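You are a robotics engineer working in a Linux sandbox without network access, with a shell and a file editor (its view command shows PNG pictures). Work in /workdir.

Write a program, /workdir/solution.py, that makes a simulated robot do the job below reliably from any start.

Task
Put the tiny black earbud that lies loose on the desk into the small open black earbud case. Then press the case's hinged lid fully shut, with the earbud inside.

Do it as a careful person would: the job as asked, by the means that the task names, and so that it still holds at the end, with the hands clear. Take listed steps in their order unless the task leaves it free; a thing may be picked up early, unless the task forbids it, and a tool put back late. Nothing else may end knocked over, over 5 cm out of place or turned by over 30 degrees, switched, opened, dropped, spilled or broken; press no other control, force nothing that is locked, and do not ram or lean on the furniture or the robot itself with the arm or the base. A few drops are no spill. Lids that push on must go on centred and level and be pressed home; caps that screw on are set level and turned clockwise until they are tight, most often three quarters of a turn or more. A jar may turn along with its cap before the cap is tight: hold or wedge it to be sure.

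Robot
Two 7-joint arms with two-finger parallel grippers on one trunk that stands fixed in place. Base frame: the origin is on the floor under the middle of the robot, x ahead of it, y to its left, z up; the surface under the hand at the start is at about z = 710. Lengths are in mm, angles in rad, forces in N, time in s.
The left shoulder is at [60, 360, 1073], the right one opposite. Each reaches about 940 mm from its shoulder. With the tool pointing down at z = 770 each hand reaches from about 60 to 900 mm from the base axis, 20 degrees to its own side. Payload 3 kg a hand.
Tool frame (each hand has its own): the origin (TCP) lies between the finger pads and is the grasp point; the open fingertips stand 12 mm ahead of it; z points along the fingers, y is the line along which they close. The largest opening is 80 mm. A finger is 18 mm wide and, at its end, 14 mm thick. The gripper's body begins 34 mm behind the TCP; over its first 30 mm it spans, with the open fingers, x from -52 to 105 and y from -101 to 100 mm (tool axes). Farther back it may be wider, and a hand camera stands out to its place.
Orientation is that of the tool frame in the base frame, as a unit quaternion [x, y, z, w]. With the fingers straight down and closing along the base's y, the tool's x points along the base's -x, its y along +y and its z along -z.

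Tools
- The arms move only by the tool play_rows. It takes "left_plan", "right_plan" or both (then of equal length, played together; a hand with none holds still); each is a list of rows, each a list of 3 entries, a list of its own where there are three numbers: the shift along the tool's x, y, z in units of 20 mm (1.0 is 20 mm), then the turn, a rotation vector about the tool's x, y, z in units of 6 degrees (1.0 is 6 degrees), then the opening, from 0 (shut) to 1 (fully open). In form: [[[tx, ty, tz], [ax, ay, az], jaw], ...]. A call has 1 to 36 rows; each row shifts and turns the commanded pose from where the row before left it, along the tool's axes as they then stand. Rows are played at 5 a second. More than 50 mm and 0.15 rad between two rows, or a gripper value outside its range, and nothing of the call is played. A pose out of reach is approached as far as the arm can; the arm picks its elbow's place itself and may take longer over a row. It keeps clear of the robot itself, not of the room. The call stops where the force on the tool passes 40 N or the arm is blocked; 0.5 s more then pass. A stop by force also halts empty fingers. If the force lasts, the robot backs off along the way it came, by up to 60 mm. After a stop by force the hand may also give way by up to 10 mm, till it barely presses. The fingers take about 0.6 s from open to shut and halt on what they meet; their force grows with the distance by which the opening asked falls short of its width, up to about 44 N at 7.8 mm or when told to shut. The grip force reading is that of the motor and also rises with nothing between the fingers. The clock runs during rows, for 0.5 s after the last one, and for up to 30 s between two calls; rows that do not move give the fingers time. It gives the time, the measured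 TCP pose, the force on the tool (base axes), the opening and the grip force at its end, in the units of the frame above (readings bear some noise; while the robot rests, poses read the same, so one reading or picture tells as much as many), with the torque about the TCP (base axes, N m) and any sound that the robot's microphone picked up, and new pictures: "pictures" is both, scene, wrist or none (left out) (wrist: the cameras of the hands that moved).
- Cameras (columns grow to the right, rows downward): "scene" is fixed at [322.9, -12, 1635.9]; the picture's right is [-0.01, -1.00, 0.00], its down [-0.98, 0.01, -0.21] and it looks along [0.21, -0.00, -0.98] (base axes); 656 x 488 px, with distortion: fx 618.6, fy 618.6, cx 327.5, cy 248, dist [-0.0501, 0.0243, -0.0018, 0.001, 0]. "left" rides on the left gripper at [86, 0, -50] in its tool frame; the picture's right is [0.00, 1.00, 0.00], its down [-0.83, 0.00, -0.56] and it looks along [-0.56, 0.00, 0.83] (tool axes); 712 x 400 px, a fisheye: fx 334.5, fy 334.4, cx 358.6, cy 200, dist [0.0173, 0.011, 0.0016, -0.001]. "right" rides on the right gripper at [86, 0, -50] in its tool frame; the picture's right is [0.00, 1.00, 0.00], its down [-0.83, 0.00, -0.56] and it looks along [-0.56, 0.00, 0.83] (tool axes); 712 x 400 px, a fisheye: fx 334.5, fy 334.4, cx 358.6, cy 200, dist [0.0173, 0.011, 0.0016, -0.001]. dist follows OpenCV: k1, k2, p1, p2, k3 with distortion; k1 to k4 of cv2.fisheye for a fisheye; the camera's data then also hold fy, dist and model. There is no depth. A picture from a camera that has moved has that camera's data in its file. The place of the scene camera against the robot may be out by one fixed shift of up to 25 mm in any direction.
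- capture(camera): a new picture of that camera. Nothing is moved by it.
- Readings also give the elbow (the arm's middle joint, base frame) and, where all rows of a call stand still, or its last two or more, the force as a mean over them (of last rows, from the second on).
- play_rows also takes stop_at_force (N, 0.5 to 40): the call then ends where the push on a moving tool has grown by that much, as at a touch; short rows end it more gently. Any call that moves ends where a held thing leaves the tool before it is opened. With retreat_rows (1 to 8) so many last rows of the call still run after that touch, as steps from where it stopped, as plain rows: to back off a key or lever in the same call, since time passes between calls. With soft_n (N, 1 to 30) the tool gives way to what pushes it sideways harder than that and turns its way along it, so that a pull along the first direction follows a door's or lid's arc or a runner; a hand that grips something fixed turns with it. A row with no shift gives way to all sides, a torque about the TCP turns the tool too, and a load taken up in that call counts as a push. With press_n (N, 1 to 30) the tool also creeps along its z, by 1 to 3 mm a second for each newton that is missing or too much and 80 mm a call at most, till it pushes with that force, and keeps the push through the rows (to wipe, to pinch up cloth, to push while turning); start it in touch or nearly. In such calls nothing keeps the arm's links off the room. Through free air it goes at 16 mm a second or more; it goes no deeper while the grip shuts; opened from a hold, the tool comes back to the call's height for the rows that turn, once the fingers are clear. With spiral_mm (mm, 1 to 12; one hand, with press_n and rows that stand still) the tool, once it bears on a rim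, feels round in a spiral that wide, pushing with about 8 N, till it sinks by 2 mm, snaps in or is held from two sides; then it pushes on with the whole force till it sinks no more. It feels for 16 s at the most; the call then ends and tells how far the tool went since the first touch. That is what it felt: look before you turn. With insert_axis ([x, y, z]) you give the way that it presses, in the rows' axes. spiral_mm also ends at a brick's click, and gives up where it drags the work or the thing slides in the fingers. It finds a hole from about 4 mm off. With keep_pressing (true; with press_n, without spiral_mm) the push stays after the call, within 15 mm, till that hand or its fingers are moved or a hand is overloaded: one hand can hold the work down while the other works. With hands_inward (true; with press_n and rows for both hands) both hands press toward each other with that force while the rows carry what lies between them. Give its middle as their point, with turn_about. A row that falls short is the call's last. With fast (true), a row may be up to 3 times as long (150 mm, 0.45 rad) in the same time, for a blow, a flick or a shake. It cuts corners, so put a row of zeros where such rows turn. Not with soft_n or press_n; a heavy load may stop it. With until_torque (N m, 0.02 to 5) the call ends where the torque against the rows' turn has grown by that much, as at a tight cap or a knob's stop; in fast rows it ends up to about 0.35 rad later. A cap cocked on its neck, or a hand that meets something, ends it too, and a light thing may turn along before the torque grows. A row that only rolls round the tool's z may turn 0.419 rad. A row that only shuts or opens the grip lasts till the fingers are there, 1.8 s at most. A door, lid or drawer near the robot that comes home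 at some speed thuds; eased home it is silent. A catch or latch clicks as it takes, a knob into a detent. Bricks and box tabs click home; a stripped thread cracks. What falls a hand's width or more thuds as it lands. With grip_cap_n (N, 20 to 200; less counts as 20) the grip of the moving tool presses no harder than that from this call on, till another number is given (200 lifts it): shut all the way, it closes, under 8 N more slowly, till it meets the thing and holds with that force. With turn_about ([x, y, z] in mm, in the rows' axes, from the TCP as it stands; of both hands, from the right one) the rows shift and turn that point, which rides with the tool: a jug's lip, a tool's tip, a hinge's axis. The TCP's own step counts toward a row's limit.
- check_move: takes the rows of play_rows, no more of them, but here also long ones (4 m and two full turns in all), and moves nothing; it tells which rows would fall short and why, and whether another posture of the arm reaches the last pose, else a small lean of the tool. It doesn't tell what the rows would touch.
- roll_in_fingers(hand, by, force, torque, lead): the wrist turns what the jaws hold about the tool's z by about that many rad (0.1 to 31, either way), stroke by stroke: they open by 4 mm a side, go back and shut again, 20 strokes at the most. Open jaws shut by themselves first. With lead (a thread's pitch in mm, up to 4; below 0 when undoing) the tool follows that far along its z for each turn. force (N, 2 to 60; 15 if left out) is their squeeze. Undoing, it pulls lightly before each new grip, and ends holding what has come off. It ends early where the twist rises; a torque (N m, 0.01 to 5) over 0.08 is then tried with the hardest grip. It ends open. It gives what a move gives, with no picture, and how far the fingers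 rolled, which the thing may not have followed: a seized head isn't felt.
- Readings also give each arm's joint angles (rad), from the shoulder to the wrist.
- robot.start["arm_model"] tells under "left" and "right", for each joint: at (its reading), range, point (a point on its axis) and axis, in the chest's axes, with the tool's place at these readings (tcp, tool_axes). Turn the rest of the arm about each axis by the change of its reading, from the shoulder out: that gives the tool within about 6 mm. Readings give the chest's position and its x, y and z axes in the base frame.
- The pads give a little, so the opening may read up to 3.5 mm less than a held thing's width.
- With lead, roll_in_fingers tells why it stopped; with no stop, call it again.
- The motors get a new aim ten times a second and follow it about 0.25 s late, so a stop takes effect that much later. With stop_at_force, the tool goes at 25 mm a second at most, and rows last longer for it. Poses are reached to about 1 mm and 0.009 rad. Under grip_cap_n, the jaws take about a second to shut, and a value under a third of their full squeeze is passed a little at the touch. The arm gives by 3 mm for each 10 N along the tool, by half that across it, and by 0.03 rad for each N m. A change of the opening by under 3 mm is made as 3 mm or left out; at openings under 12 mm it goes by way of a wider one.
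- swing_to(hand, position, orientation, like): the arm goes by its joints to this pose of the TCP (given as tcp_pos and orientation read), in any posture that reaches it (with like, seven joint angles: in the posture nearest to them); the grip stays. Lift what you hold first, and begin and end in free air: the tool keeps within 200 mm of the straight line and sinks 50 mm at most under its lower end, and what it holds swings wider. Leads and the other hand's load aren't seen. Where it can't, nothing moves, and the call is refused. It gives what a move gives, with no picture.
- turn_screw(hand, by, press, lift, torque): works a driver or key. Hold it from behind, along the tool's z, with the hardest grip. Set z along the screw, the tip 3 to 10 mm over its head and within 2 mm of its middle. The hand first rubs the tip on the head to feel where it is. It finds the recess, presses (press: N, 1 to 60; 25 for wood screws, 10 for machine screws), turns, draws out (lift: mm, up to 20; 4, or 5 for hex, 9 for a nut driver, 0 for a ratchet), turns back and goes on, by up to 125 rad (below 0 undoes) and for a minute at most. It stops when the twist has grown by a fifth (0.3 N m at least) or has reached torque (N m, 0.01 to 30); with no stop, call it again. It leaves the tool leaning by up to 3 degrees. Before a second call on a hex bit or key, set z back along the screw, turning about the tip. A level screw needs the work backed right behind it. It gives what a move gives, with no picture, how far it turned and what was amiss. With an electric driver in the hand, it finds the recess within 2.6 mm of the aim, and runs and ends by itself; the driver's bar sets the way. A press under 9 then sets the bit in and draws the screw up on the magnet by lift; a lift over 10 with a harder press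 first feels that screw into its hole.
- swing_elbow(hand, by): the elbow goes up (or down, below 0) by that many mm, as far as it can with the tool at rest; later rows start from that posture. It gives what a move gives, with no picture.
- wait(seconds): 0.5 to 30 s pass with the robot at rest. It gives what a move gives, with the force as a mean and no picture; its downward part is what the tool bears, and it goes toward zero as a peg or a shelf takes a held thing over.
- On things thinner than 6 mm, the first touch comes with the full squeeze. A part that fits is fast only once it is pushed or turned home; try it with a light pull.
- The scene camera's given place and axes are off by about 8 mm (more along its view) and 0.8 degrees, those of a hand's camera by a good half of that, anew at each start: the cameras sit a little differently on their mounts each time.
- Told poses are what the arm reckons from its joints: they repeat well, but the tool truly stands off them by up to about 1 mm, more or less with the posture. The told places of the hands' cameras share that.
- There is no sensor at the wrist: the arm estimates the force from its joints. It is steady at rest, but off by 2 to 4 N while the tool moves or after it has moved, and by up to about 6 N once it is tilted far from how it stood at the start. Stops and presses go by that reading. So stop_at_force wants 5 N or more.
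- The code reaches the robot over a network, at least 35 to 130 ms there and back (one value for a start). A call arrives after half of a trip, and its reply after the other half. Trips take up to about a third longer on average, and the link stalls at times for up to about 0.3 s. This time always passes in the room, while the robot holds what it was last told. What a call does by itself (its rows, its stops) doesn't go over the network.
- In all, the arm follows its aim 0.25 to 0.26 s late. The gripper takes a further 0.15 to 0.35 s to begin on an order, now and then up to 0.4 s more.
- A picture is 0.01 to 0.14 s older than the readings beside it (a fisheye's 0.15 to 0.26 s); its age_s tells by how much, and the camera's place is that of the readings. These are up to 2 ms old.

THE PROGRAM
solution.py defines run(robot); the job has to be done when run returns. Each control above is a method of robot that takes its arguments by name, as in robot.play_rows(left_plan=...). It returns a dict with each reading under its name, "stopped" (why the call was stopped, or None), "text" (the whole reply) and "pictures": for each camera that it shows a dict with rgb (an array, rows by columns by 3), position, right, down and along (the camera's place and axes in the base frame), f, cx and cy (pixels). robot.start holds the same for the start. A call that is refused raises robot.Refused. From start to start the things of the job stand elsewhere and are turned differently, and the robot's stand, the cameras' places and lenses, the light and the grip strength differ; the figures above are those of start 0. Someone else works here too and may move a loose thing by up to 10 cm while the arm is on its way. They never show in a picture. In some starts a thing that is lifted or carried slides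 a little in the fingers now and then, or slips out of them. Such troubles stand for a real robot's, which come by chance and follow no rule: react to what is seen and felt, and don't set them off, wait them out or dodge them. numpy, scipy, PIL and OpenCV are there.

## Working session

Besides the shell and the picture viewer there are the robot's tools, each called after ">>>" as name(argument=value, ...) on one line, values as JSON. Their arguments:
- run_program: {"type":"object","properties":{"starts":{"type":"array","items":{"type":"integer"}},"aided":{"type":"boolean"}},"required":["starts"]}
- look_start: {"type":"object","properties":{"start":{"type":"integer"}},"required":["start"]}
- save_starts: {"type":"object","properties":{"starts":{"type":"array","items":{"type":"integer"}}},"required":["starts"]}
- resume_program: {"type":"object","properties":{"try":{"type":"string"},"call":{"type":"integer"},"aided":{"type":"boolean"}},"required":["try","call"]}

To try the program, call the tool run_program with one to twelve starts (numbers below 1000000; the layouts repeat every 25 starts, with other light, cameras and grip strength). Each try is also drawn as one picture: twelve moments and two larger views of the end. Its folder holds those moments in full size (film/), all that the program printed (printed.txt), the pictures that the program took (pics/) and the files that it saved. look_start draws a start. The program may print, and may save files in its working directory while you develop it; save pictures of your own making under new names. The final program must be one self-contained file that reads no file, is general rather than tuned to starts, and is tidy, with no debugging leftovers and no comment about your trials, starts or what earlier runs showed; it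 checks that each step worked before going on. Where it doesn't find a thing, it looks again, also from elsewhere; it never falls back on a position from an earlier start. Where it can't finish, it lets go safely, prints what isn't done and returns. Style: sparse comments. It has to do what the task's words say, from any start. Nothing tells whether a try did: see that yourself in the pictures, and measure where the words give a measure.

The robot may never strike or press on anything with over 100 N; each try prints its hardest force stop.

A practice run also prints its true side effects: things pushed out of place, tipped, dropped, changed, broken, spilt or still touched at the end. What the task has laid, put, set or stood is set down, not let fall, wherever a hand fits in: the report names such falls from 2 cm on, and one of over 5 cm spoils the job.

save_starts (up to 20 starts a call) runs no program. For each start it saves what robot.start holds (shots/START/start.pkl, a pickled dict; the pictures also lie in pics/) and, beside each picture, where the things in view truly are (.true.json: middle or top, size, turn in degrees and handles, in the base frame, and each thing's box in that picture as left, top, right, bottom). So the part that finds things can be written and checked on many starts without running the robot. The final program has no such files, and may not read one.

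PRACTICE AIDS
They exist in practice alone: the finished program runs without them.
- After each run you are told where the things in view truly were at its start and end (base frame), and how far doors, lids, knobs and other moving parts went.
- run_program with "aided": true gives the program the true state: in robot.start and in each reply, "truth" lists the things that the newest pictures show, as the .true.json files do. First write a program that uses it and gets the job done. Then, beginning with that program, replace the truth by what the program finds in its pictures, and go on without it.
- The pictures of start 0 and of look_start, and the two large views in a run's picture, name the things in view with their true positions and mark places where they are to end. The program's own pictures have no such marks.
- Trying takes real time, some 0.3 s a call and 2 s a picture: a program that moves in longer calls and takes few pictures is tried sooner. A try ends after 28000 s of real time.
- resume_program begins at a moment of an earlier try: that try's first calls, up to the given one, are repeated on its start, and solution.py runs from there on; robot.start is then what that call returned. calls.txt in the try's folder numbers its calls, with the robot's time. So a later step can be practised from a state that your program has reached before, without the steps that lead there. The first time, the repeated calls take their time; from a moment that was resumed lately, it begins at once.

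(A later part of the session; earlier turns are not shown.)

```bash
cd /workdir; cat src/c_arm.py src/d_plan.py
```

```text
# ---------------------------------------------------------------- one arm

class Arm:
    def __init__(self, robot, side):
        self.robot, self.side = robot, side
        model = robot.start["arm_model"][side]
        chest, origin = np.array(robot.start["chest axes"]), np.array(robot.start["chest position"])
        self.zero, self.limits = np.array(model["at"]), np.array(model["range"])
        self.pivots, self.axes = np.array(model["point"]) @ chest + origin, unit(np.array(model["axis"]) @ chest)
        self.tcp, self.tool = np.array(model["tcp"]) @ chest + origin, (np.array(model["tool_axes"]) @ chest).T
        self.home = np.array([390, 440 if side == "left" else -440, 1080, 0, 0, 80.0])
        self.mount = np.zeros(6)
        self.calibrated = self.squeezing = self.clicked = False
        self.reply = robot.start
        self.pose = np.zeros(6)
        self.resync()

    def receive(self, reply):
        self.reply = reply
        self.clicked |= any(line.startswith("heard") and "click" in line for line in reply["text"].splitlines())

    def read(self, name):
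        return np.array(self.reply[f"{self.side}_{name}"], float)

    def measured(self):
        return self.read("tcp_pos"), Rotation.from_quat(self.read("orientation")).as_matrix()

    def resync(self):
        self.aim = position, axes = self.measured()
        yaw = np.degrees(np.arctan2(-axes[0, 1], axes[1, 1]))
        pitch = np.degrees(np.arctan2(axes[2, 0], -axes[2, 2]))
        self.pose = np.r_[position, self.pose[3] + wrap(yaw - self.pose[3]), pitch, self.read("width")]

    def play(self, poses, hold=0, **options):
        """One row for each pose; a stop raises Retry."""
        poses = list(poses) + [poses[-1]] * hold
        for first in range(0, len(poses), 36):
            rows = []
            for pose in poses[first:first + 36]:
                (position, axes), self.aim, self.pose = self.aim, (pose[:3], tool_axes(pose)), pose
                twist = Rotation.from_matrix(axes.T @ self.aim[1]).as_rotvec(degrees=True)
                jaw = 0.0 if self.squeezing else float(np.clip(pose[5] / 80, 0, 1))
                rows.append([((pose[:3] - position) @ axes / 20).tolist(), (twist / 6).tolist(), jaw])
            try:
                self.receive(self.robot.play_rows(**{f"{self.side}_plan": rows}, **options))
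            except self.robot.Refused as refusal:
                self.resync()
                raise Retry(f"a move was refused: {refusal}")
            if self.reply["stopped"] or "now the measured one" in self.reply["text"]:
                self.resync()
                raise Retry(f"the arm stopped: {self.reply['stopped']}")

    def move(self, *path, step=8.0, **options):
        poses = []
        for goal in path:
            start = poses[-1] if poses else self.pose
            if span(start, goal) > 0.01 or not poses:
                poses += [*between(np.array([start, goal]), step), goal]
        self.play(poses, **options)

    def rest(self):
        self.receive(self.robot.wait(seconds=0.5))

    def squeeze(self):
        self.squeezing = True
        self.play([self.pose], hold=9, grip_cap_n=20)
        self.pose = opened(self.pose, self.read("width"))
        return self.pose[5]

    def release(self, opening):
        self.squeezing = False
        self.play([opened(self.pose, opening)], hold=4)

    def unwrapped(self, strokes):
        """The strokes with their yaw in the turn that suits the last joint."""
        way = np.sign(self.axes[6] @ self.tool[:, 2])
        middle = self.pose[3] + way * np.degrees(self.read("joint angles")[6] - self.limits[6].mean())
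        strokes = strokes.copy()
        strokes[..., 3] += middle + wrap(strokes[:, :1, 3] - middle) - strokes[:, :1, 3]
        return strokes

    def within_reach(self, poses):
        """A quick test: whether the wrist can lie within an arm's length of the shoulder."""
        along = tool_axes(poses)[..., 2]
        offset = poses[..., :3] - 207 * along - self.pivots[0]
        ahead = (offset * along).sum(-1)
        return np.hypot(np.linalg.norm(offset - ahead[..., None] * along, axis=-1) - 88, ahead) < 716

    def chain(self, joints):
        axes, shift = np.tile(np.eye(3), (len(joints), 1, 1)), np.zeros((len(joints), 3))
        pivots, hinges = [], []
        for pivot, axis, angle in zip(self.pivots, self.axes, (joints - self.zero).T):
            pivots.append(axes @ pivot + shift)
            hinges.append(axes @ axis)
            axes = axes @ Rotation.from_rotvec(np.outer(angle, axis)).as_matrix()
            shift = pivots[-1] - axes @ pivot
        return axes @ self.tcp + shift, axes @ self.tool, np.array(pivots), np.array(hinges)

    def slack(self, room, path, jump=False):
        """Joint travel (rad) left at each step along paths, moving as the controller does; below 0 where one fails.

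        With jump, the way to a path's first pose doesn't count.
        """
        path = np.concatenate([np.broadcast_to(self.pose, path[:1].shape), path])
        joints = np.tile(self.read("joint angles"), (path.shape[1], 1))
        low, high = self.limits.T.copy()
        low[3] = 0.6  # the arm is stretched out near this elbow angle
        slack = []
        lead = len(between(path[:2], 25)) - 1 if jump else 0
        for poses in between(path, 25):
            for sweep in range(5):
                tcp, axes, pivots, hinges = self.chain(joints)
                twist = Rotation.from_matrix(tool_axes(poses) @ np.swapaxes(axes, 1, 2)).as_rotvec()
                error = np.c_[(poses[:, :3] - tcp) / 1000, twist]
                jacobian = np.concatenate([np.cross(hinges, tcp - pivots) / 1000, hinges], -1).transpose(1, 2, 0)
                square = jacobian @ np.swapaxes(jacobian, 1, 2) + 1e-5 * np.eye(6)
                change = (np.swapaxes(jacobian, 1, 2) @ np.linalg.solve(square, error[..., None]))[..., 0]
                joints = joints + change / np.maximum(np.abs(change).max(1, keepdims=True) / 0.3, 1)
                if sweep and np.mean(np.abs(error).max(1) < 0.02) > 0.9:
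                    break
            elbow, wrist, offset = pivots[3], pivots[4], hinges[5] * 78
            links = np.array([wrist, wrist + offset, wrist + offset + 0.25 * (elbow - wrist), (wrist + elbow) / 2, elbow])
            failed = (room.gap(links).min(0) < 68) | (np.abs(error).max(1) > 0.02)
            slack.append(np.where(failed, -1, np.minimum(joints - low, high - joints).min(1) - 0.1))
        return np.array(slack[lead:])


# ---------------------------------------------------------------- strokes: a few poses that do one thing, with a cost

def corners(strokes):
    return np.swapaxes(strokes, 0, 1)


def steps(strokes, step=7):
    """The poses along the strokes, last first."""
    return np.concatenate([between(corners(strokes), step)[::-1], strokes[None, :, 0]])


def keeps(poses, *rules):
    """Which strokes, given as their poses step by step, obey every rule (gap, shape, margin)."""
    clear = np.ones(poses.shape[1], bool)
    for step in poses:
        for gap, shape, margin in rules:
            clear[clear] = least(gap, shape, step[clear]) > margin
    return clear


def open_case_gap(points):
    return case_gap(points, np.array([0, 0, 0, 0, LID_OPEN]))


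def dipping(goal, rise, slant=1):
    """Strokes that come down to the goal, along the fingers or (slant 0) upright."""
    down = tool_axes(goal)[..., 2]
    down[:, :2] *= np.reshape(slant, (-1, 1))
    return np.stack([shifted(goal, down * (rise / down[:, 2])[:, None]), goal], 1)


def tip_over(spot, height, yaw, pitch, side):
    """Poses with a fingertip's lowest part at that spot; side 0 is both fingers, shut."""
    poses = np.c_[np.zeros((len(yaw), 2)), height + tip_drop(pitch), yaw, pitch, 80 * np.abs(side)]
    tip = np.c_[-8.75 * np.sign(pitch), 47 * side, np.full(len(yaw), 12)]
    poses[:, :2] = spot - np.einsum("nij,nj->ni", tool_axes(poses), tip)[:, :2]
    return poses


def pick_strokes(bud):
    """Grips from all sides. Off centre, one finger sweeps the earbud to the other."""
    grips = np.array([(46, 0), (64, 16), (64, -16), (80, 22), (80, -22), (80, 27), (80, -27)])
    hovers = np.array([(0, 30, 0), (25, 25, 4), (-25, 25, 4), (40, 12, 9), (-40, 12, 9)])
    yaw, pitch, grip, hover = combine(range(0, 360, 6), PITCHES, range(len(grips)), range(len(hovers))).T
    (opening, aside), (back, up, penalty) = grips[grip.astype(int)].T, hovers[hover.astype(int)].T
    goal = np.c_[bud[:2] + heading(yaw - 90) * aside[:, None], bud[2] + 1.5 + tip_drop(pitch), yaw, pitch, opening]
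    cost = penalty + (pitch / 12) ** 2 + (aside / 7) ** 2 + (wrap(yaw - bud[3], 90) / 7) ** 2
    cost += np.abs(wrap(yaw - bud[3], 180)) / 45
    return np.stack([shifted(goal, np.c_[heading(yaw) * back[:, None], up]), goal], 1), cost


@functools.cache
def insert_strokes(grip_pitch, width):
    """In the case's frame, each as deep as it can go: only jaws that close along its length fit in.

    An earbud that is let go at a tilt tumbles, and may end upright in the lid's way.
    """
    cargo, found, costs = held_bud(grip_pitch), [], []
    left = combine(range(0, 360, 10), PITCHES, (0, -10, 10))
    left = left[np.abs(left[:, 1] - grip_pitch) <= np.where(left[:, 0] % 180 == 90, 24, 0)]
    for fall, across in combine((1, 3, 5, 8, 11, 14, 17.5, 21, 26, 31), (0, -2, 2, -4, 4)):
        yaw, pitch, along = left.T
        goal = np.c_[np.zeros((len(left), 3)), yaw, pitch, np.full(len(left), width)]
        points = placed(cargo, goal)
        goal[:, :2] = np.c_[along, 0 * along + across] - points[..., :2].mean(1)
        goal[:, 2] = CASE_FLOOR + fall + np.maximum(tip_drop(pitch) - 1.5, -points[..., 2].min(1))
        strokes = dipping(goal, max(CASE_RIM + 11 - CASE_FLOOR - fall, 6))
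        fit = keeps(steps(strokes), (open_case_gap, FINGERS, 2), (open_case_gap, cargo, 0.8), (open_case_gap, PALM, 4))
        fit[fit] = keeps(steps(opened(strokes[fit], width + RELEASE)), (open_case_gap, FINGERS, 0.7))
        cost = (pitch / 12) ** 2 + np.abs(along) / 3 + abs(across) + np.abs(pitch - grip_pitch) * (0.2 + fall / 4)
        found.append(strokes[fit])
        costs.append(cost[fit] + 1.3 * fall + 25 * (fall > 20))
        left = left[~fit]
    return np.concatenate(found), np.concatenate(costs)


def lid_spot(length, depth, angle):
    """Where a point of the lid lies, that far from the hinge and from the lid's rim."""
    return HINGE + turn("x", -angle) @ [0, -length, depth]


@functools.cache
def shut_strokes(angle):
    """In the case's frame: a fingertip rides on the lid as it turns.

    The hinge is too stiff for a level push, which would only slide the case. So an upright lid is
    drawn over by its top edge while the finger bears on it; after that it can be pressed down.
    """
    yaw, pitch, side, along = combine(range(0, 360, 10), PITCHES, (0, 1, -1), (0, -10, 10)).T
    ahead, aside = np.abs(heading(yaw)).T
    sole = np.where(side, 7, 14) * ahead + 8.75 * aside * (pitch == 0)  # half the tip's lowest part, across the case
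    if angle > UPRIGHT:
        spots = [lid_spot(LID_LENGTH, 6, stage) + [0, 0, 1] for stage in (angle, (angle + LEANING) / 2, LEANING)]
        back = -sole  # a load on the edge's far side would hold the lid open
    else:
        spots = [lid_spot(27, LID, stage) for stage in (angle, angle / 2, 0)]
        back = sole
    spots = [spots[0] + [0, 0, 16], *spots, spots[-1] * [1, 1, 0] + [0, 0, spots[0][2] + 8]]
    strokes = np.stack([tip_over(np.c_[along, across + back], height, yaw, pitch, side) for _, across, height in spots], 1)
    fit = keeps(corners(strokes), (open_case_gap, PALM, 4))
    cost = (pitch / 12) ** 2 + (14 - sole) / 2 + 4 * np.abs(side) + np.abs(along) / 3
    return strokes[fit], cost[fit]


def riding(pose, case, end):
    """From above the lid: the poses that keep the fingertip on it, without slipping, till it stands at end."""
    poses, count = [], int((case[4] - end) / 5) + 2
    forward = np.r_[heading(case[3] - 90), 0] * np.radians(case[4] - end) / (count - 1)
    for angle in np.linspace(case[4], end, count):
        for _ in range(8):
            gaps = lid_gap(points := placed(TIP_SKIN, pose), [*case[:4], angle])
            pose = raised(pose, -gaps.min())
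        poses.append(pose)
        pose = shifted(pose, forward * (points[gaps.argmin(), 2] - case[2] - CASE_RIM))
    return np.array(poses)


@functools.cache
def hook_strokes(along):
    """In the case's frame: one finger dips into it, that far from its middle."""
    found, costs = [], []
    left = combine(range(0, 360, 10), PITCHES, (1, -1), (0, 1))
    for depth, inward, across in combine((9, 6), (0, 4), (0, -4, 4)):
        yaw, pitch, side, slant = left.T
        goal = tip_over(np.array([along - np.sign(along) * inward, across]), CASE_RIM - depth, yaw, pitch, side)
        strokes = dipping(goal, depth + 7, slant)
        fit = keeps(steps(strokes), (open_case_gap, FINGERS, 2.2))
        fit[fit] = keeps(corners(strokes[fit]), (open_case_gap, PALM, 6))
        found.append(strokes[fit])
        costs.append(((pitch / 12) ** 2 + inward / 2 + abs(across) / 2 + 9 - depth)[fit])
        left = left[~fit]
    return np.concatenate(found), np.concatenate(costs)


@functools.cache
def clasp_strokes():
    """In the case's frame: grips on the shut case, across it or end to end."""
    side, skew, pitch, along, slant = combine(range(0, 360, 90), (0, -12, 12, -24, 24), PITCHES,
                                              (0, -9, 9, -16, 16), (1, 0, 2)).T
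    endwise = side % 180 > 0
    goal = np.c_[along, 0 * along, 3 + tip_drop(pitch), side + skew, pitch, np.where(endwise, 80, 58)]
    strokes = dipping(goal, CASE_RIM + LID + 4, slant)
    fit = np.where(endwise, along == 0, np.abs(skew) < 20) & ((pitch != 0) | (slant == 1))
    fit[fit] = keeps(steps(strokes[fit]), (functools.partial(case_gap, case=np.zeros(5)), HAND, 4))
    cost = (pitch / 14) ** 2 + np.abs(along) / 3 + 8 * endwise + np.abs(skew) / 2 + np.abs(slant - 1)
    return strokes[fit], cost[fit]


def stray(places, home):
    """How far out of place a thing is; 1 is the most that it may be."""
    return np.maximum(np.linalg.norm(places[..., :2] - home[:2], axis=-1) / 50, np.abs(wrap(places[..., 3] - home[3])) / 30)


def trailed(case, along, pulls, count=12):
    """The places that the case passes while a finger inside draws it along; it swings in behind the finger."""
    places, step = [np.tile(case, (len(pulls), 1))], pulls * (1 - 6 / np.linalg.norm(pulls, axis=1, keepdims=True)) / count
    for _ in range(count):
        place = places[-1].copy()
        lever = along * heading(place[:, 3])
        place[:, 3] += np.degrees(lever[:, 0] * step[:, 1] - lever[:, 1] * step[:, 0]) / (along ** 2 + 25 ** 2)
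        place[:, :2] += lever + step - along * heading(place[:, 3])
        places.append(place)
    return np.array(places)


# ---------------------------------------------------------------- planning

def cheapest(graph):
    """The nodes on the cheapest way from the first to the last, or None."""
    before = sparse.csgraph.dijkstra(graph, indices=0, return_predecessors=True)[1]
    chain = [len(before) - 1]
    while chain[-1] > 0:
        chain.append(before[chain[-1]])
    return np.array(chain[::-1]) if chain[-1] == 0 else None


def shunned(poses, faults):
    return 5.0 ** (span(poses[:, None], faults) < 55).sum(1)


class Planner:
    """Chooses strokes and routes for one arm among the furniture, the case and the earbud."""

    MARGINS = np.array([ROOMY, 11.0])

    def __init__(self, arm, room, case, bud, grip=None, daring=False, wary=False):
        self.arm, self.room, self.case, self.bud, self.grip = arm, room, case, bud, grip
        self.daring, self.low = daring, grip is not None and not wary
        self.shape = HAND if grip is None else np.vstack([HAND, held_bud(grip[0])])

    def case_gap(self, points):
        return np.full(points.shape[:-1], 99.0) if self.case is None else case_gap(points, self.case)

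    def bud_gap(self, points):
        return np.full(points.shape[:-1], 99.0) if self.bud is None else bud_gap(points, self.bud)

    def gaps(self, poses):
        """For each pose, its distance from the furniture and from all else."""
        points = placed(self.shape, poses)
        low = points[..., 2] < DESK + 75
        others = np.full(low.shape, 99.0)
        others[low] = np.min([gap(points[low]) for gap in (self.room.ground_gap, self.case_gap, self.bud_gap)], 0)
        return np.stack([self.room.gap(points).min(-1), others.min(-1)], -1)

    def rank(self, strokes, cost, fits=None, tight=None, count=6):
        """The best few strokes that are safe and within reach, as (cost, stroke)."""
        tight = tight or (GRAZING if self.daring else TIGHT)
        strokes = self.arm.unwrapped(strokes)
        travel = span(self.arm.pose, strokes[:, 0])
        cost = cost + (0.01 if self.grip is None else 0.03) * travel + 2 * (travel > 12)
        order = np.argsort(cost)
        order = order[self.arm.within_reach(strokes[order]).all(1)]
        best = []
        for batch in np.array_split(order, len(order) // 400 + 1):
            if not len(batch) or len(best) >= count and best[-1][0] < cost[batch[0]]:
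                break
            batch = batch[keeps(corners(strokes[batch]), (self.room.gap, PALM[::6], tight),
                                (self.room.gap, self.shape, tight), (self.room.ground_gap, PALM, 6))]
            if len(batch) and fits:
                batch = batch[fits(strokes[batch])]
            if len(batch):
                room = least(self.room.gap, self.shape, steps(strokes[batch], 14)).min(0)
                slack = self.arm.slack(self.room, corners(strokes[batch]), jump=True).min(0)
                total = cost[batch] + 2 * np.maximum(ROOMY - room, 0) + 30 * np.maximum(0.2 - slack, 0)
                good = (room > tight) & (slack > 0)
                best = sorted(best + list(zip(total[good], batch[good])))[:count]
        return [(total, strokes[number]) for total, number in best]

    def exposure(self, poses):
        """The harm if the earbud slipped here: it may bounce off the desk, and it is hard to see on the mat."""
        spot, height = poses[:, :3], poses[:, 2] - DESK
        return (self.grip is not None) * (6 * (self.room.from_edge(spot) < height / 2) + 2 * (self.room.level(spot) > DESK))

    def rates(self, poses, limits):
        """What a mm of travel costs. The earbud is best carried low over the bare desk; else the hand flies high."""
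        gaps = np.concatenate([self.gaps(part) for part in np.array_split(poses, len(poses) // 200 + 1)])
        height = poses[:, 2] - DESK
        extra = np.maximum(height - 50, 0) / 5 if self.low else np.maximum(95 - height, 0) / 25
        extra += self.exposure(poses)
        extra += ((np.maximum(self.MARGINS - gaps, 0) / [3.5, 3]) ** 2).sum(-1)
        return np.where((gaps < limits).any(-1), BARRED, 1 + extra)

    def tolls(self, a, b, limits, faults):
        """What straight legs cost."""
        poses = np.linspace(a, b, 12).reshape(-1, 6)
        return span(a, b) * (self.rates(poses, limits) * shunned(poses, faults)).reshape(12, -1).mean(0)

    def scatter(self, start, goal, count):
        """Random poses round the straight way, between the start and the goal."""
        share = RANDOM.uniform(-0.3, 1.3, (count, 1)).clip(0, 1)
        spread = RANDOM.choice([12, 25, 50, 100], (count, 1)) * [1, 1, 1, 0.3, 0.12, 0]
        spread[::2, 2] *= 0.15 if self.low else 1.3
        poses = start + share * (goal - start) + RANDOM.normal(size=(count, 6)) * spread
        return np.vstack([start, poses[self.arm.within_reach(poses) & (poses[:, 2] > DESK + 15)], goal])

    def route(self, stroke, count):
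        """A cheap free path to the stroke's start over so many random poses, as (cost, path), or None."""
        start, goal, faults = self.arm.pose, stroke[0], np.zeros((0, 6))
        limits = np.minimum(self.gaps(np.array([start, goal])).min(0) - 1, [TIGHT + 2, 5])
        nodes = self.scatter(start, goal, count)
        rate = self.rates(nodes, limits)
        nodes, rate = nodes[rate < BARRED], rate[rate < BARRED]
        length, near = spatial.KDTree(nodes * SPAN).query(nodes * SPAN, min(20, len(nodes)))
        graph = sparse.csr_array(((length * (1 + length / 60) * (rate[:, None] + rate[near]) / 2).ravel(),
                                  (np.repeat(range(len(nodes)), near.shape[1]), near.ravel())))
        graph = graph.maximum(graph.T)
        for _ in range(150):
            chain = cheapest(graph)
            if chain is None or len(faults) > min(count, 6):
                return None
            a, b = chain[:-1], chain[1:]
            barred = self.tolls(nodes[a], nodes[b], limits, faults[:0]) > BARRED / 12
            if barred.any():
                graph[a[barred], b[barred]] = np.inf
                continue
            i, j = np.triu_indices(len(chain), 1)
            i, j = np.array([i, j])[:, (j - i < 3) | (i % 2 + j % 2 == 0) | (j == len(chain) - 1)]
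            shortcuts = 25 + self.tolls(nodes[chain[i]], nodes[chain[j]], limits, faults)
            path = nodes[chain[cheapest(sparse.csr_array((shortcuts, (i, j)), (len(chain),) * 2))]]
            poses, whole = between(path, 6), np.concatenate([path[1:], stroke[1:]])
            rates, slack = self.rates(poses, limits - 1), self.arm.slack(self.room, whole[:, None])[:, 0]
            bad = np.concatenate([poses[rates == BARRED], between([start, *whole], 25)[slack <= 0]])
            if not len(bad):
                return rates.mean() * span(path[:-1], path[1:]).sum(), path[1:]
            faults = np.vstack([faults, bad[len(bad) // 2]])
            graph.data *= shunned(nodes, faults[-1:])[graph.indices]
        return None

    def looks(self, target, yaw, distance, slant, opening):
        """Poses from which the hand's camera has a free view of the target in the middle of its picture."""
        swing, tilt, scale = combine(range(-120, 121, 15), range(-30, 16, 5), (0.85, 1, 1.15, 1.4)).T
        poses = opened(np.c_[np.zeros((len(swing), 3)), yaw + swing, 34 - slant + tilt, 0 * swing], opening)
        axes = tool_axes(poses)
        eyes = target - (scale * distance)[:, None] * (axes @ SIGHT)
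        poses[:, :3] = eyes - axes @ CAMERA
        view = self.room.gap(np.linspace(eyes, target + [0, 0, 25], 20)).min(0)
        cost = np.abs(swing) + np.abs(tilt) + 100 * np.abs(scale - 1) + 4 * np.maximum(30 - view, 0)
        high = keeps(poses[None], (self.room.ground_gap, HAND, 70))
        return self.rank(poses[high, None], (cost + 10 * self.exposure(poses))[high], tight=25)

    def picks(self):
        def fits(strokes):
            closing = [strokes[:, -1] * [1, 1, 1, 1, 1, share] for share in (0.7, 0.45, 0.2)]
            return keeps(np.concatenate([closing, steps(strokes, 12)]),
                         (self.room.ground_gap, FINGERS, 1.2), (self.case_gap, HAND, 4))

        strokes, cost = pick_strokes(self.bud)
        prospects = self.prospects()
        cost += np.interp(strokes[:, -1, 4], PITCHES, np.minimum(prospects - prospects.min(), REGRIP))
        spot = strokes[:, -1, :3]
        good = (self.room.level(spot) == self.bud[2]) & (self.room.from_edge(spot) > 8)
        return self.rank(strokes[good], cost[good], fits)

    def lays(self):
        """Strokes that set the held earbud down on the bare desk."""
        bay, (pitch, width) = self.room.bay(sky=35), self.grip
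        crowding = np.maximum(70 - self.room.sky(bay), 0) + np.maximum(110 - np.linalg.norm(bay - self.case[:3], axis=1), 0)
        spot, yaw = combine(range(len(bay)), range(0, 360, 30)).T.astype(int)
        goal = np.c_[bay[spot] + [0, 0, 2 + tip_drop(pitch)], yaw, np.tile([pitch, width], (len(yaw), 1))]
        strokes = dipping(goal, 25, 0)
        clear = keeps(corners(strokes), (self.case_gap, FINGERS, 25), (self.case_gap, PALM, 10))
        return self.rank(strokes[clear], crowding[spot[clear]] / 2)

    def inserts(self, grip=None, **options):
        strokes, cost = insert_strokes(*grip or self.grip)
        return self.rank(attach(strokes, self.case), cost, **options)

    def prospects(self):
        """What putting the earbud in will cost after a grip at each pitch."""
        return np.array([(self.inserts((pitch, 15), count=1) or [(BARRED,)])[0][0] for pitch in PITCHES])

    def shuts(self, **options):
        strokes, cost = shut_strokes(round(self.case[4] / 4) * 4)
        return self.rank(attach(strokes, self.case), cost, **options)

    def returns(self, home):
        """Strokes that lift the shut case a little and set it down near that place."""
        shifts = np.vstack([circle(radius, 0, count) for radius, count in ((0, 1), (14, 6), (26, 10), (35, 14))])
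        spot, twist = combine(range(len(shifts)), (0, -10, 10, -19, 19)).T
        shifts = shifts[spot.astype(int)]
        goals = np.c_[home[:3] + shifts, self.case[3] + wrap(home[3] - self.case[3]) + twist]
        miss = (np.linalg.norm(shifts, axis=1) / 11) ** 2 + (twist / 7) ** 2
        good = self.passable(np.array([np.broadcast_to(home[:4], goals.shape), goals]))
        grips, cost = clasp_strokes()
        first = attach(grips, self.case)
        fit = self.arm.within_reach(first).all(1) & keeps(corners(first), (self.room.gap, HAND, GRAZING))
        grips, cost, first = grips[fit], cost[fit], first[fit]
        lasts = [attach(grips, goal)[:, ::-1] for goal in goals[good]]
        strokes = [np.concatenate([first, raised(first[:, 1:], 8), raised(last[:, :1], 8), last], 1) for last in lasts]
        return self.rank(np.concatenate(strokes), np.add.outer(miss[good], cost).ravel())

    def workable(self, tight):
        """Whether what is left to do can be done with the case where it stands."""
        if self.bud is not None:
            strokes, cost = map(np.concatenate, zip(*(insert_strokes(pitch, 15) for pitch in PITCHES[PITCHES > -30])))
            good = cost < (45 if tight > TIGHT else BARRED)
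            if not self.rank(attach(strokes[good], self.case), cost[good], tight=tight, count=1):
                return False
        return bool(self.shuts(tight=tight, count=1))

    def pulls(self, worker, home):
        """Strokes that draw the case to where the worker's hand can get at it, or at least toward there.

        Each comes as (cost, stroke, the case's place after it).
        """
        length, direction = combine(range(30, 211, 15), range(0, 360, 12)).T
        pulls = heading(direction) * length[:, None]
        tracks = {along: trailed(self.case, along, pulls) for along in (-16, 16)}
        found = []
        for along, track in tracks.items():
            tried = []
            extra = length / 8 + 15 * (stray(track[-1], home) > 0.72)
            useful = np.flatnonzero(self.passable(track) & (self.room.sky(track[-1]) > 45))
            for i in useful[np.argsort(extra[useful])]:
                if len(tried) < 5 and all(np.linalg.norm(pulls[i] - pulls[j]) > 25 for j in tried):
                    if Planner(worker, self.room, track[-1, i], self.bud).workable(17):
                        tried.append(i)
                        found += self.hooks(along, pulls[i], track[:, i], extra[i])
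        if not found or min(entry[0] for entry in found) > 65:
            bay = self.room.bay()
            remote = lambda places: np.linalg.norm(places[..., None, :3] - bay, axis=-1).min(-1)
            for along, track in tracks.items():
                left = remote(track[-1])
                useful = np.flatnonzero(self.passable(track) & (left < remote(self.case) - 15) & (length < 100))
                tried = []
                for i in useful[np.argsort((left + length / 2)[useful])]:
                    if len(tried) < 8 and all(np.linalg.norm(pulls[i] - pulls[j]) > 22 for j in tried):
                        tried.append(i)
                        found += self.hooks(along, pulls[i], track[:, i], 45 + (left[i] + length[i]) / 8)
        return sorted(found, key=lambda entry: entry[0])[:8]

    def passable(self, track):
        """Which of the case's tracks stay away from the desk's and the mat's edges and from other things."""
        turned = np.concatenate([heading(track[..., 3]), 0 * track[..., :1]], -1)
        tips = track[..., :3] + np.multiply.outer([-16, 16], turned)
        clear = True
        for gap, margin in ((self.room.from_edge, 28), (self.room.from_mat_edge, 28), (self.bud_gap, 42), (self.room.gap, 35)):
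            gaps = gap(tips).min(0)
            clear &= (gaps > np.minimum(margin, gaps[0] - 1)).all(0)
        return clear

    def hooks(self, along, pull, track, extra):
        def fits(strokes):
            clear = keeps(steps(strokes, 15), (self.room.ground_gap, FINGERS, 3), (self.bud_gap, HAND, 4))
            for share, place in zip(np.linspace(0, 1, len(track))[2::2], track[2::2]):
                poses = strokes[None, clear, 1] + share * np.r_[pull, 0, 0, 0, 0]
                lid = functools.partial(lid_gap, case=place)
                clear[clear] = keeps(poses, (lid, PALM, 5), (lid, FINGERS, 0))
            return clear

        strokes, cost = hook_strokes(along)
        strokes = attach(strokes, self.case)
        strokes = np.concatenate([strokes, shifted(strokes[:, ::-1], np.r_[pull, 0])], 1)
        cost = cost + extra + abs(track[-1, 3] - track[0, 3]) / 8
        return [(*entry, track[-1]) for entry in self.rank(strokes, cost, fits, count=2)]
```

```bash
cd /workdir; cat src/e_job.py; cat dev/mc.py; cat dev/build.sh
```

```text
# ---------------------------------------------------------------- the job

class Job:
    # High above anything that can stand on a desk in front of the robot.
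    FIRST_LOOKS = np.array([[420, -150, 1090, 90, 20, 80], [400, -100, 1090, 0, 10, 80], [400, -250, 1090, 45, 10, 80.0]])
    # The spot on the desk, the heading, the distance, the slant and the opening.
    OVERVIEWS = [([120, 110, 0], 0, 400, 14, 44), ([130, 130, 0], 90, 320, 34, 10), ([170, 220, 0], 10, 300, 50, 60),
                 ([260, 120, 0], 60, 260, 30, 60), ([150, -40, 0], 0, 280, 15, 60), ([60, 150, 0], 130, 260, 15, 60)]

    def __init__(self, robot):
        self.robot = robot
        self.arms = [Arm(robot, "right"), Arm(robot, "left")]
        self.room = self.case = self.home = self.bud = self.grip = self.way_back = None
        self.unsure = {"case", "earbud"}
        self.released = self.stowed = self.latched = self.cramped = self.ill_held = self.shaken = False
        self.picks = self.presses = self.false_alarms = self.glimpse = 0

    # Getting about

    def planner(self, arm=None, daring=False):
        return Planner(arm or self.arm, self.room, self.case, self.bud, self.grip, daring, wary=bool(self.unsure))

    def options(self, rank, arm):
        return rank(self.planner(arm)) or [(cost + 100, *rest) for cost, *rest in rank(self.planner(arm, daring=True))]

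    def offers(self, rank, extra=lambda arm: 0):
        """Each hand that has strokes for a step, with them, the best first."""
        offers = [(arm, self.options(rank, arm)) for arm in self.arms if arm is self.arm or self.grip is None]
        return sorted((offer for offer in offers if offer[1]),
                      key=lambda offer: offer[1][0][0] + 8 * (offer[0] is not self.arm) + extra(offer[0]))

    def go(self, ranked):
        """Travel to the start of the best stroke that has a route; returns its entry, or None."""
        planner = self.planner()
        for entry in ranked:
            length = span(self.arm.pose, entry[1][0])
            routes = [(0, entry[1][:1])] if length < 12 else []
            for count, fair in ((0, 0), (2500, 1.7), (25000, 4)):
                if not routes or min(route[0] for route in routes) > fair * (length + 60):
                    routes += filter(None, [planner.route(entry[1], count)])
            if routes:
                self.way_back = None
                self.arm.move(*min(routes, key=lambda route: route[0])[1], step=22)
                return entry
        return None

    def park(self):
        poses = np.array([[[*self.arm.home[:3], yaw, 0, 80]] for yaw in range(0, 360, 45)])
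        if not self.go(self.planner().rank(poses, np.abs(wrap(poses[:, 0, 3])) / 10)):
            raise OutOfReach("no safe way to draw the hand back")

    def approach(self, what, thing, rank, offers=None):
        """Hover at the start of a stroke and make sure that the thing is still there; returns the entry's rest."""
        for arm, ranked in self.offers(rank) if offers is None else offers:
            if arm is not self.arm:
                self.park()
                self.arm = arm
                if not arm.calibrated:
                    self.calibrate()
                ranked = self.options(rank, arm)
            if entry := self.go(ranked):
                stroke = shifted(entry[1], np.broadcast_to(self.confirm(thing), entry[1][:, :3].shape))
                self.arm.move(stroke[0])
                self.way_back = stroke[0]
                return stroke, *entry[2:]
        raise OutOfReach(f"no safe way to {what}")

    # Looking

    def look(self):
        self.arm.rest()
        picture = self.robot.capture(camera=self.arm.side)["pictures"][self.arm.side]
        return View(picture, *self.arm.measured(), self.arm.read("width"), self.arm.mount, self.grip is not None)

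    def tour(self, outlooks):
        """A view from each of the outlooks that the hand can get to."""
        for *outlook, opening in outlooks:
            if self.go(self.planner().looks(*outlook, opening if self.grip is None else self.grip[1])):
                yield self.look()

    def overviews(self):
        return [(to_world(np.array(spot, float), self.room.corner), yaw + self.room.corner[3], *rest)
                for spot, yaw, *rest in self.OVERVIEWS]

    def find_desk(self):
        for arm in self.arms:
            arm.move(arm.home, step=35)
        views = []
        for pose, yaws in zip(self.FIRST_LOOKS, ([0], [0], range(-24, 25, 3))):
            self.arm.move(pose, step=35)
            views.append(self.look().mask(None))
            corner = sweep(views, desk_outline, combine(range(200, 800, 140), (-230, -90, 50), [DESK], yaws), 70, 5)[0]
            if match(views, desk_outline, corner, NO_SHIFT, 5)[0] > 0.65:
                self.room = Room(corner)
                return
        raise Retry("the desk is not in view")

    def calibrate(self):
        views, score, corner = [], 0, None
        for view in self.tour(self.overviews()):
            views.append(view)
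            if len(views) > 1:
                score, corner = calibrate(views, self.room)
            if score > 0.82:
                break
        if score < 0.6:
            raise Retry("the pictures don't fit the desk")
        if not any(arm.calibrated for arm in self.arms):
            self.room.corner = corner
        self.arm.calibrated = True
        self.search(views)

    def search(self, views):
        if "case" in self.unsure:
            score, case = find_case(views, self.room)
            if score < 0.7:
                return
            case[4] = np.clip(case[4], 0, LID_OPEN)
            if self.case is not None:
                case[3] = self.case[3] + wrap(case[3] - self.case[3], 180 if case[4] < 12 else 360)
            self.case, self.home = case, case.copy() if self.home is None else self.home
            self.unsure.remove("case")
        if "earbud" in self.unsure:
            score, bud = find_bud(views, self.room, self.case)
            if score > 0.7:
                self.bud, self.released, self.glimpse = bud, False, 0
                self.unsure.remove("earbud")
            elif self.picks:
                self.glimpse = max(self.glimpse, filled(views[-1], self.case))
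                if self.released and self.glimpse > 0.6:
                    self.stowed, self.unsure = True, set()

    def survey(self):
        """Look for what may have moved: first where it was, then all over the desk."""
        last, yaw = self.case if "case" in self.unsure or self.bud is None else self.bud, self.arm.pose[3]
        if self.bud is None and self.grip is None and self.picks and not self.stowed:
            yaw = self.case[3] + 90 + np.clip(wrap(yaw - self.case[3] - 90), -90, 90)  # not from behind the lid
        near = [] if last is None else [(last[:3], yaw, 190, 17, 60), (last[:3], yaw + 80, 230, 17, 60)]
        for view in self.tour(near + self.overviews()):
            self.search([view])
            if not self.unsure:
                return
        if self.unsure == {"earbud"} and (self.released or self.glimpse > 0.64):  # it lies nowhere else
            self.stowed, self.unsure = True, set()
        else:
            raise Retry(f"the {min(self.unsure)} is nowhere to be seen")

    def confirm(self, thing):
        """The slight shift by which the thing's place is corrected."""
        outline, place = (case_outline, self.case) if thing == "case" else (bud_outline, self.bud)
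        score, rival, shift = slip(self.look().mask(self.room), outline, place)
        if score < 0.45 - 0.1 * self.false_alarms or rival > 0.17 + 0.1 * self.false_alarms:
            self.false_alarms += 1
            raise Retry(f"the {thing} is not seen where it was")
        self.false_alarms = 0
        place[:3] += shift
        return shift

    # Handling

    def lower(self, goal, short):
        """Go down gently; a touch up to that far short of the goal counts as arriving."""
        try:
            self.arm.move(goal, stop_at_force=9)
        except Retry:
            if self.arm.pose[2] > goal[2] + short:
                raise

    def pull(self, worker):
        """Draw the case into the open, with one finger in it."""
        (_, hook, end, way_out), case = self.approach("draw the case out", "case", lambda planner: planner.pulls(worker, self.home))
        self.lower(hook, 1)
        self.way_back = None
        self.arm.move(end, way_out)
        self.case, self.cramped = case, False
        self.unsure.add("case")

    def pick(self, offers):
        (hover, goal), = self.approach("grip the earbud", "earbud", Planner.picks, offers)
        self.lower(goal, 2)
        width = self.arm.squeeze()
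        if not 9 < width < 23:
            raise Retry("the earbud is not between the fingers")
        self.grip, self.bud, self.picks = (goal[4], round(width)), None, self.picks + 1
        self.arm.move(opened(hover, width))
        self.ill_held = askew(self.look(), goal[4]) > 0.6 or width > 19

    def fetch(self):
        """Pick the earbud up, once the same hand can get at the case."""
        roomy = {arm: not self.cramped and self.planner(arm).workable(12) for arm in self.arms}
        offers = self.offers(Planner.picks, lambda arm: 60 * (not roomy[arm]))
        if offers and roomy[offers[0][0]]:
            return self.pick(offers)
        try:
            self.pull(offers[0][0] if offers else self.arm)
        except OutOfReach:
            self.cramped = False
            self.pick([offer for offer in self.offers(Planner.picks) if self.planner(offer[0]).workable(GRAZING)])

    def set_down(self, goal, short):
        self.lower(goal, short)
        if self.arm.read("width") < 8:
            raise Retry("nothing is between the fingers")
        self.arm.release(max(self.arm.read("width"), goal[5] - 2) + RELEASE)
        return self.arm.pose[5]

    def insert(self, offers):
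        (hover, goal), = self.approach("put the earbud in", "case", Planner.inserts, offers)
        self.ill_held = True  # if it meets the rim, it has shifted in the fingers
        opening = self.set_down(goal, self.case[2] + CASE_RIM - 6 + tip_drop(goal[4]) - goal[2])
        self.grip, self.released, self.unsure = None, True, {"case", "earbud"}
        self.arm.move(opened(hover, opening))

    def lay_down(self):
        """Set the earbud back on the desk; returns whether there was a way to."""
        if entry := self.go(self.planner().lays()):
            self.way_back, goal = entry[1]
            opening = self.set_down(goal, 10)
            self.grip, self.bud, self.unsure = None, np.r_[goal[:2], DESK, goal[3]], {"case", "earbud"}
            self.arm.move(opened(self.way_back, opening))
        return bool(entry)

    def deliver(self):
        """Put the earbud in, or lay it down where a better grip can be had."""
        offers = self.offers(Planner.inserts)
        cost = offers[0][1][0][0] if offers else BARRED
        poor = self.ill_held or cost > self.planner().prospects()[PITCHES > -30].min() + REGRIP
        if poor and self.picks < 5 and self.lay_down():
            return
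        try:
            self.insert(offers)
        except OutOfReach:
            self.cramped = True
            if not self.lay_down():
                raise

    def feel(self, pose):
        """Come down on a surface expected at this pose; returns how much higher it lies."""
        self.arm.move(raised(pose, 3), step=4, hold=2)
        unloaded = self.arm.read("ft_force")[2]
        for depth in np.arange(0, 5, 0.8):
            self.arm.move(raised(pose, -depth), step=1.5, hold=2)
            rise = self.arm.read("tcp_pos")[2] - pose[2]
            if rise + depth > 1 and self.arm.read("ft_force")[2] - unloaded > 2.5:
                return rise
        raise Retry("the finger did not meet the lid")

    def shut(self):
        stroke, = self.approach("shut the lid", "case", Planner.shuts)
        self.arm.clicked = False
        if self.case[4] > UPRIGHT:
            arc = riding(stroke[0], self.case, LEANING)
            arc = raised(arc, self.feel(arc[0]))
            arc[:, 2] -= np.interp(np.linspace(self.case[4], LEANING, len(arc)), [55, 68, 78], [0.8, 1.5, 2.6])
            self.arm.move(arc[0], hold=2)
            self.arm.move(*arc, step=2)
            self.case[4] = LEANING
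        else:
            arc = riding(stroke[0], self.case, 0)
            self.presses += 1
            self.arm.move(raised(arc[0], 3), *raised(arc, -1), raised(arc[-1], -1.5 - self.presses), step=3, hold=2)
            self.latched, self.case[4] = self.case[4] == 0, 0  # a lid that was home already makes no sound
        self.arm.move(stroke[-1])
        self.latched |= self.arm.clicked
        self.unsure.add("case")

    def close(self):
        if self.presses > 4:
            raise OutOfReach("the lid does not stay down")
        try:
            self.shut()
        except OutOfReach:
            if self.case[4] < 85:
                raise
            self.pull(self.arm)

    def put_back(self):
        (_, grip, *carry, way_out), = self.approach("put the case back", "case", lambda planner: planner.returns(self.home))
        self.lower(grip, 2)
        if self.arm.squeeze() < 25:
            raise Retry("the case is not between the fingers")
        self.way_back = None
        self.arm.move(*carry[:-1])
        self.set_down(opened(carry[-1], min(grip[5] - 3, 77)), 12)
        self.case[:4] = np.r_[to_world(to_local(self.case[:3], grip), carry[-1]), self.case[3] + carry[-1][3] - grip[3]]
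        self.unsure.add("case")
        self.arm.move(way_out)

    def recover(self):
        """Let go of anything but a well held earbud, back out, and trust no place."""
        self.shaken, way_back, self.way_back = False, self.way_back, None
        self.arm.rest()
        width = self.arm.read("width")
        if self.arm.squeezing and (self.grip is None or width < 8):
            self.grip = None
            self.arm.release(min(width + 10, 80))
        if self.grip is None or not self.ill_held:
            self.unsure |= {"case"} if self.stowed or self.grip else {"case", "earbud"}
        if way_back is None:
            way_back = dipping(self.arm.pose[None], max(DESK + 48 - self.arm.pose[2], 0))[0, 0]
        self.arm.move(opened(way_back, self.arm.pose[5]))

    # What comes next

    def left_to_do(self):
        steps = [(not self.stowed, "the earbud is not in the case", self.fetch if self.grip is None else self.deliver),
                 (not self.latched or self.case[4] > 20, "the lid is not shut", self.close),
                 (self.case is not None and stray(self.case, self.home) > 0.86, "the case is out of its place", self.put_back)]
        return [step[1:] for step in steps if step[0]]

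    def next_step(self):
        needs = [(self.shaken, self.recover), (self.room is None, self.find_desk),
                 (not self.arm.calibrated, self.calibrate), (self.unsure, self.survey)]
        return next(iter([step for needed, step in needs if needed] + [step for _, step in self.left_to_do()]), None)

    def work(self):
        patience = 60
        while patience > 0 and (step := self.next_step()):
            patience -= 1
            try:
                step()
            except Retry as trouble:
                print(f"Trying again: {trouble}.")
                patience -= 8 if isinstance(trouble, OutOfReach) else 1
                self.shaken = True

    def leave(self):
        """Set down whatever is held and clear the hand."""
        for _ in range(3):
            try:
                if self.shaken:
                    self.recover()
                if self.grip is None or self.lay_down():
                    return self.room and self.park()
            except Retry:
                self.shaken = True
        print("Not done: the hand is not drawn back.")


def run(robot):
    job = Job(robot)
    job.work()
    job.leave()
    lacking = [text for text, _ in job.left_to_do()]
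    print(f"Not done: {'; '.join(lacking)}." if lacking else "Done: the earbud is in the case and the lid is shut.")
"""Offline runs with the case (or earbud) nudged at random: python mc.py seed0 seed1 [bud]"""
from sim import *
import io,contextlib,traceback
_shut=Job.shut
def shut(s):
    up=s.case[4]>UPRIGHT; _shut(s)
    if up: s.case[:2]+=heading(s.case[3]+90)*s.rng.uniform(2,13); s.case[3]+=s.rng.normal()*7
Job.shut=shut
for seed in (range(int(sys.argv[1]),int(sys.argv[2])) if ',' not in sys.argv[1] else map(int,filter(None,sys.argv[1].split(',')))):
    rng=np.random.default_rng(seed); n=seed%25; r,job=make(n); job.rng=rng; case,bud=job.truth; job.first=case.copy(); S['RANDOM']=np.random.default_rng(0)
    thing=bud if 'bud' in sys.argv else case; t0=thing.copy()
    while True:
        thing[:2]=t0[:2]+heading(rng.uniform(0,360))*rng.uniform(45,100); thing[3]=t0[3]+rng.uniform(-25,25); R=38 if thing is case else 12
        if ROOM.from_edge(thing[:3])>R and ROOM.mat_gap(thing[:3]+[0,0,1])>R-10 and ROOM.gap(thing[:3]+[0,0,15])>R and np.linalg.norm(case[:2]-bud[:2])>55: break
    print('seed',seed,(thing[:2]-ROOM.corner[:2]+[442.5,-92.5]).round(),'%.0f'%thing[3],end=' | ')
    out=io.StringIO()
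    try:
        with contextlib.redirect_stdout(out): report(n,r,job)
    except Exception: print(traceback.format_exc()[-600:])
    L=out.getvalue().splitlines(); print(L[-1] if L else '',*sorted(set(l[14:] for l in L[:-1])),flush=True)
#!/bin/bash
cd /workdir
case $1 in
 aided) cat src/a_geometry.py src/c_arm.py src/d_plan.py src/e_job.py dev/aided.py > solution.py;;
 rec) cat src/a_geometry.py src/b_vision.py src/c_arm.py src/d_plan.py src/e_job.py dev/rec.py > solution.py;;
 final) cat src/a_geometry.py src/b_vision.py src/c_arm.py src/d_plan.py src/e_job.py > solution.py;;
esac
wc -l solution.py
```

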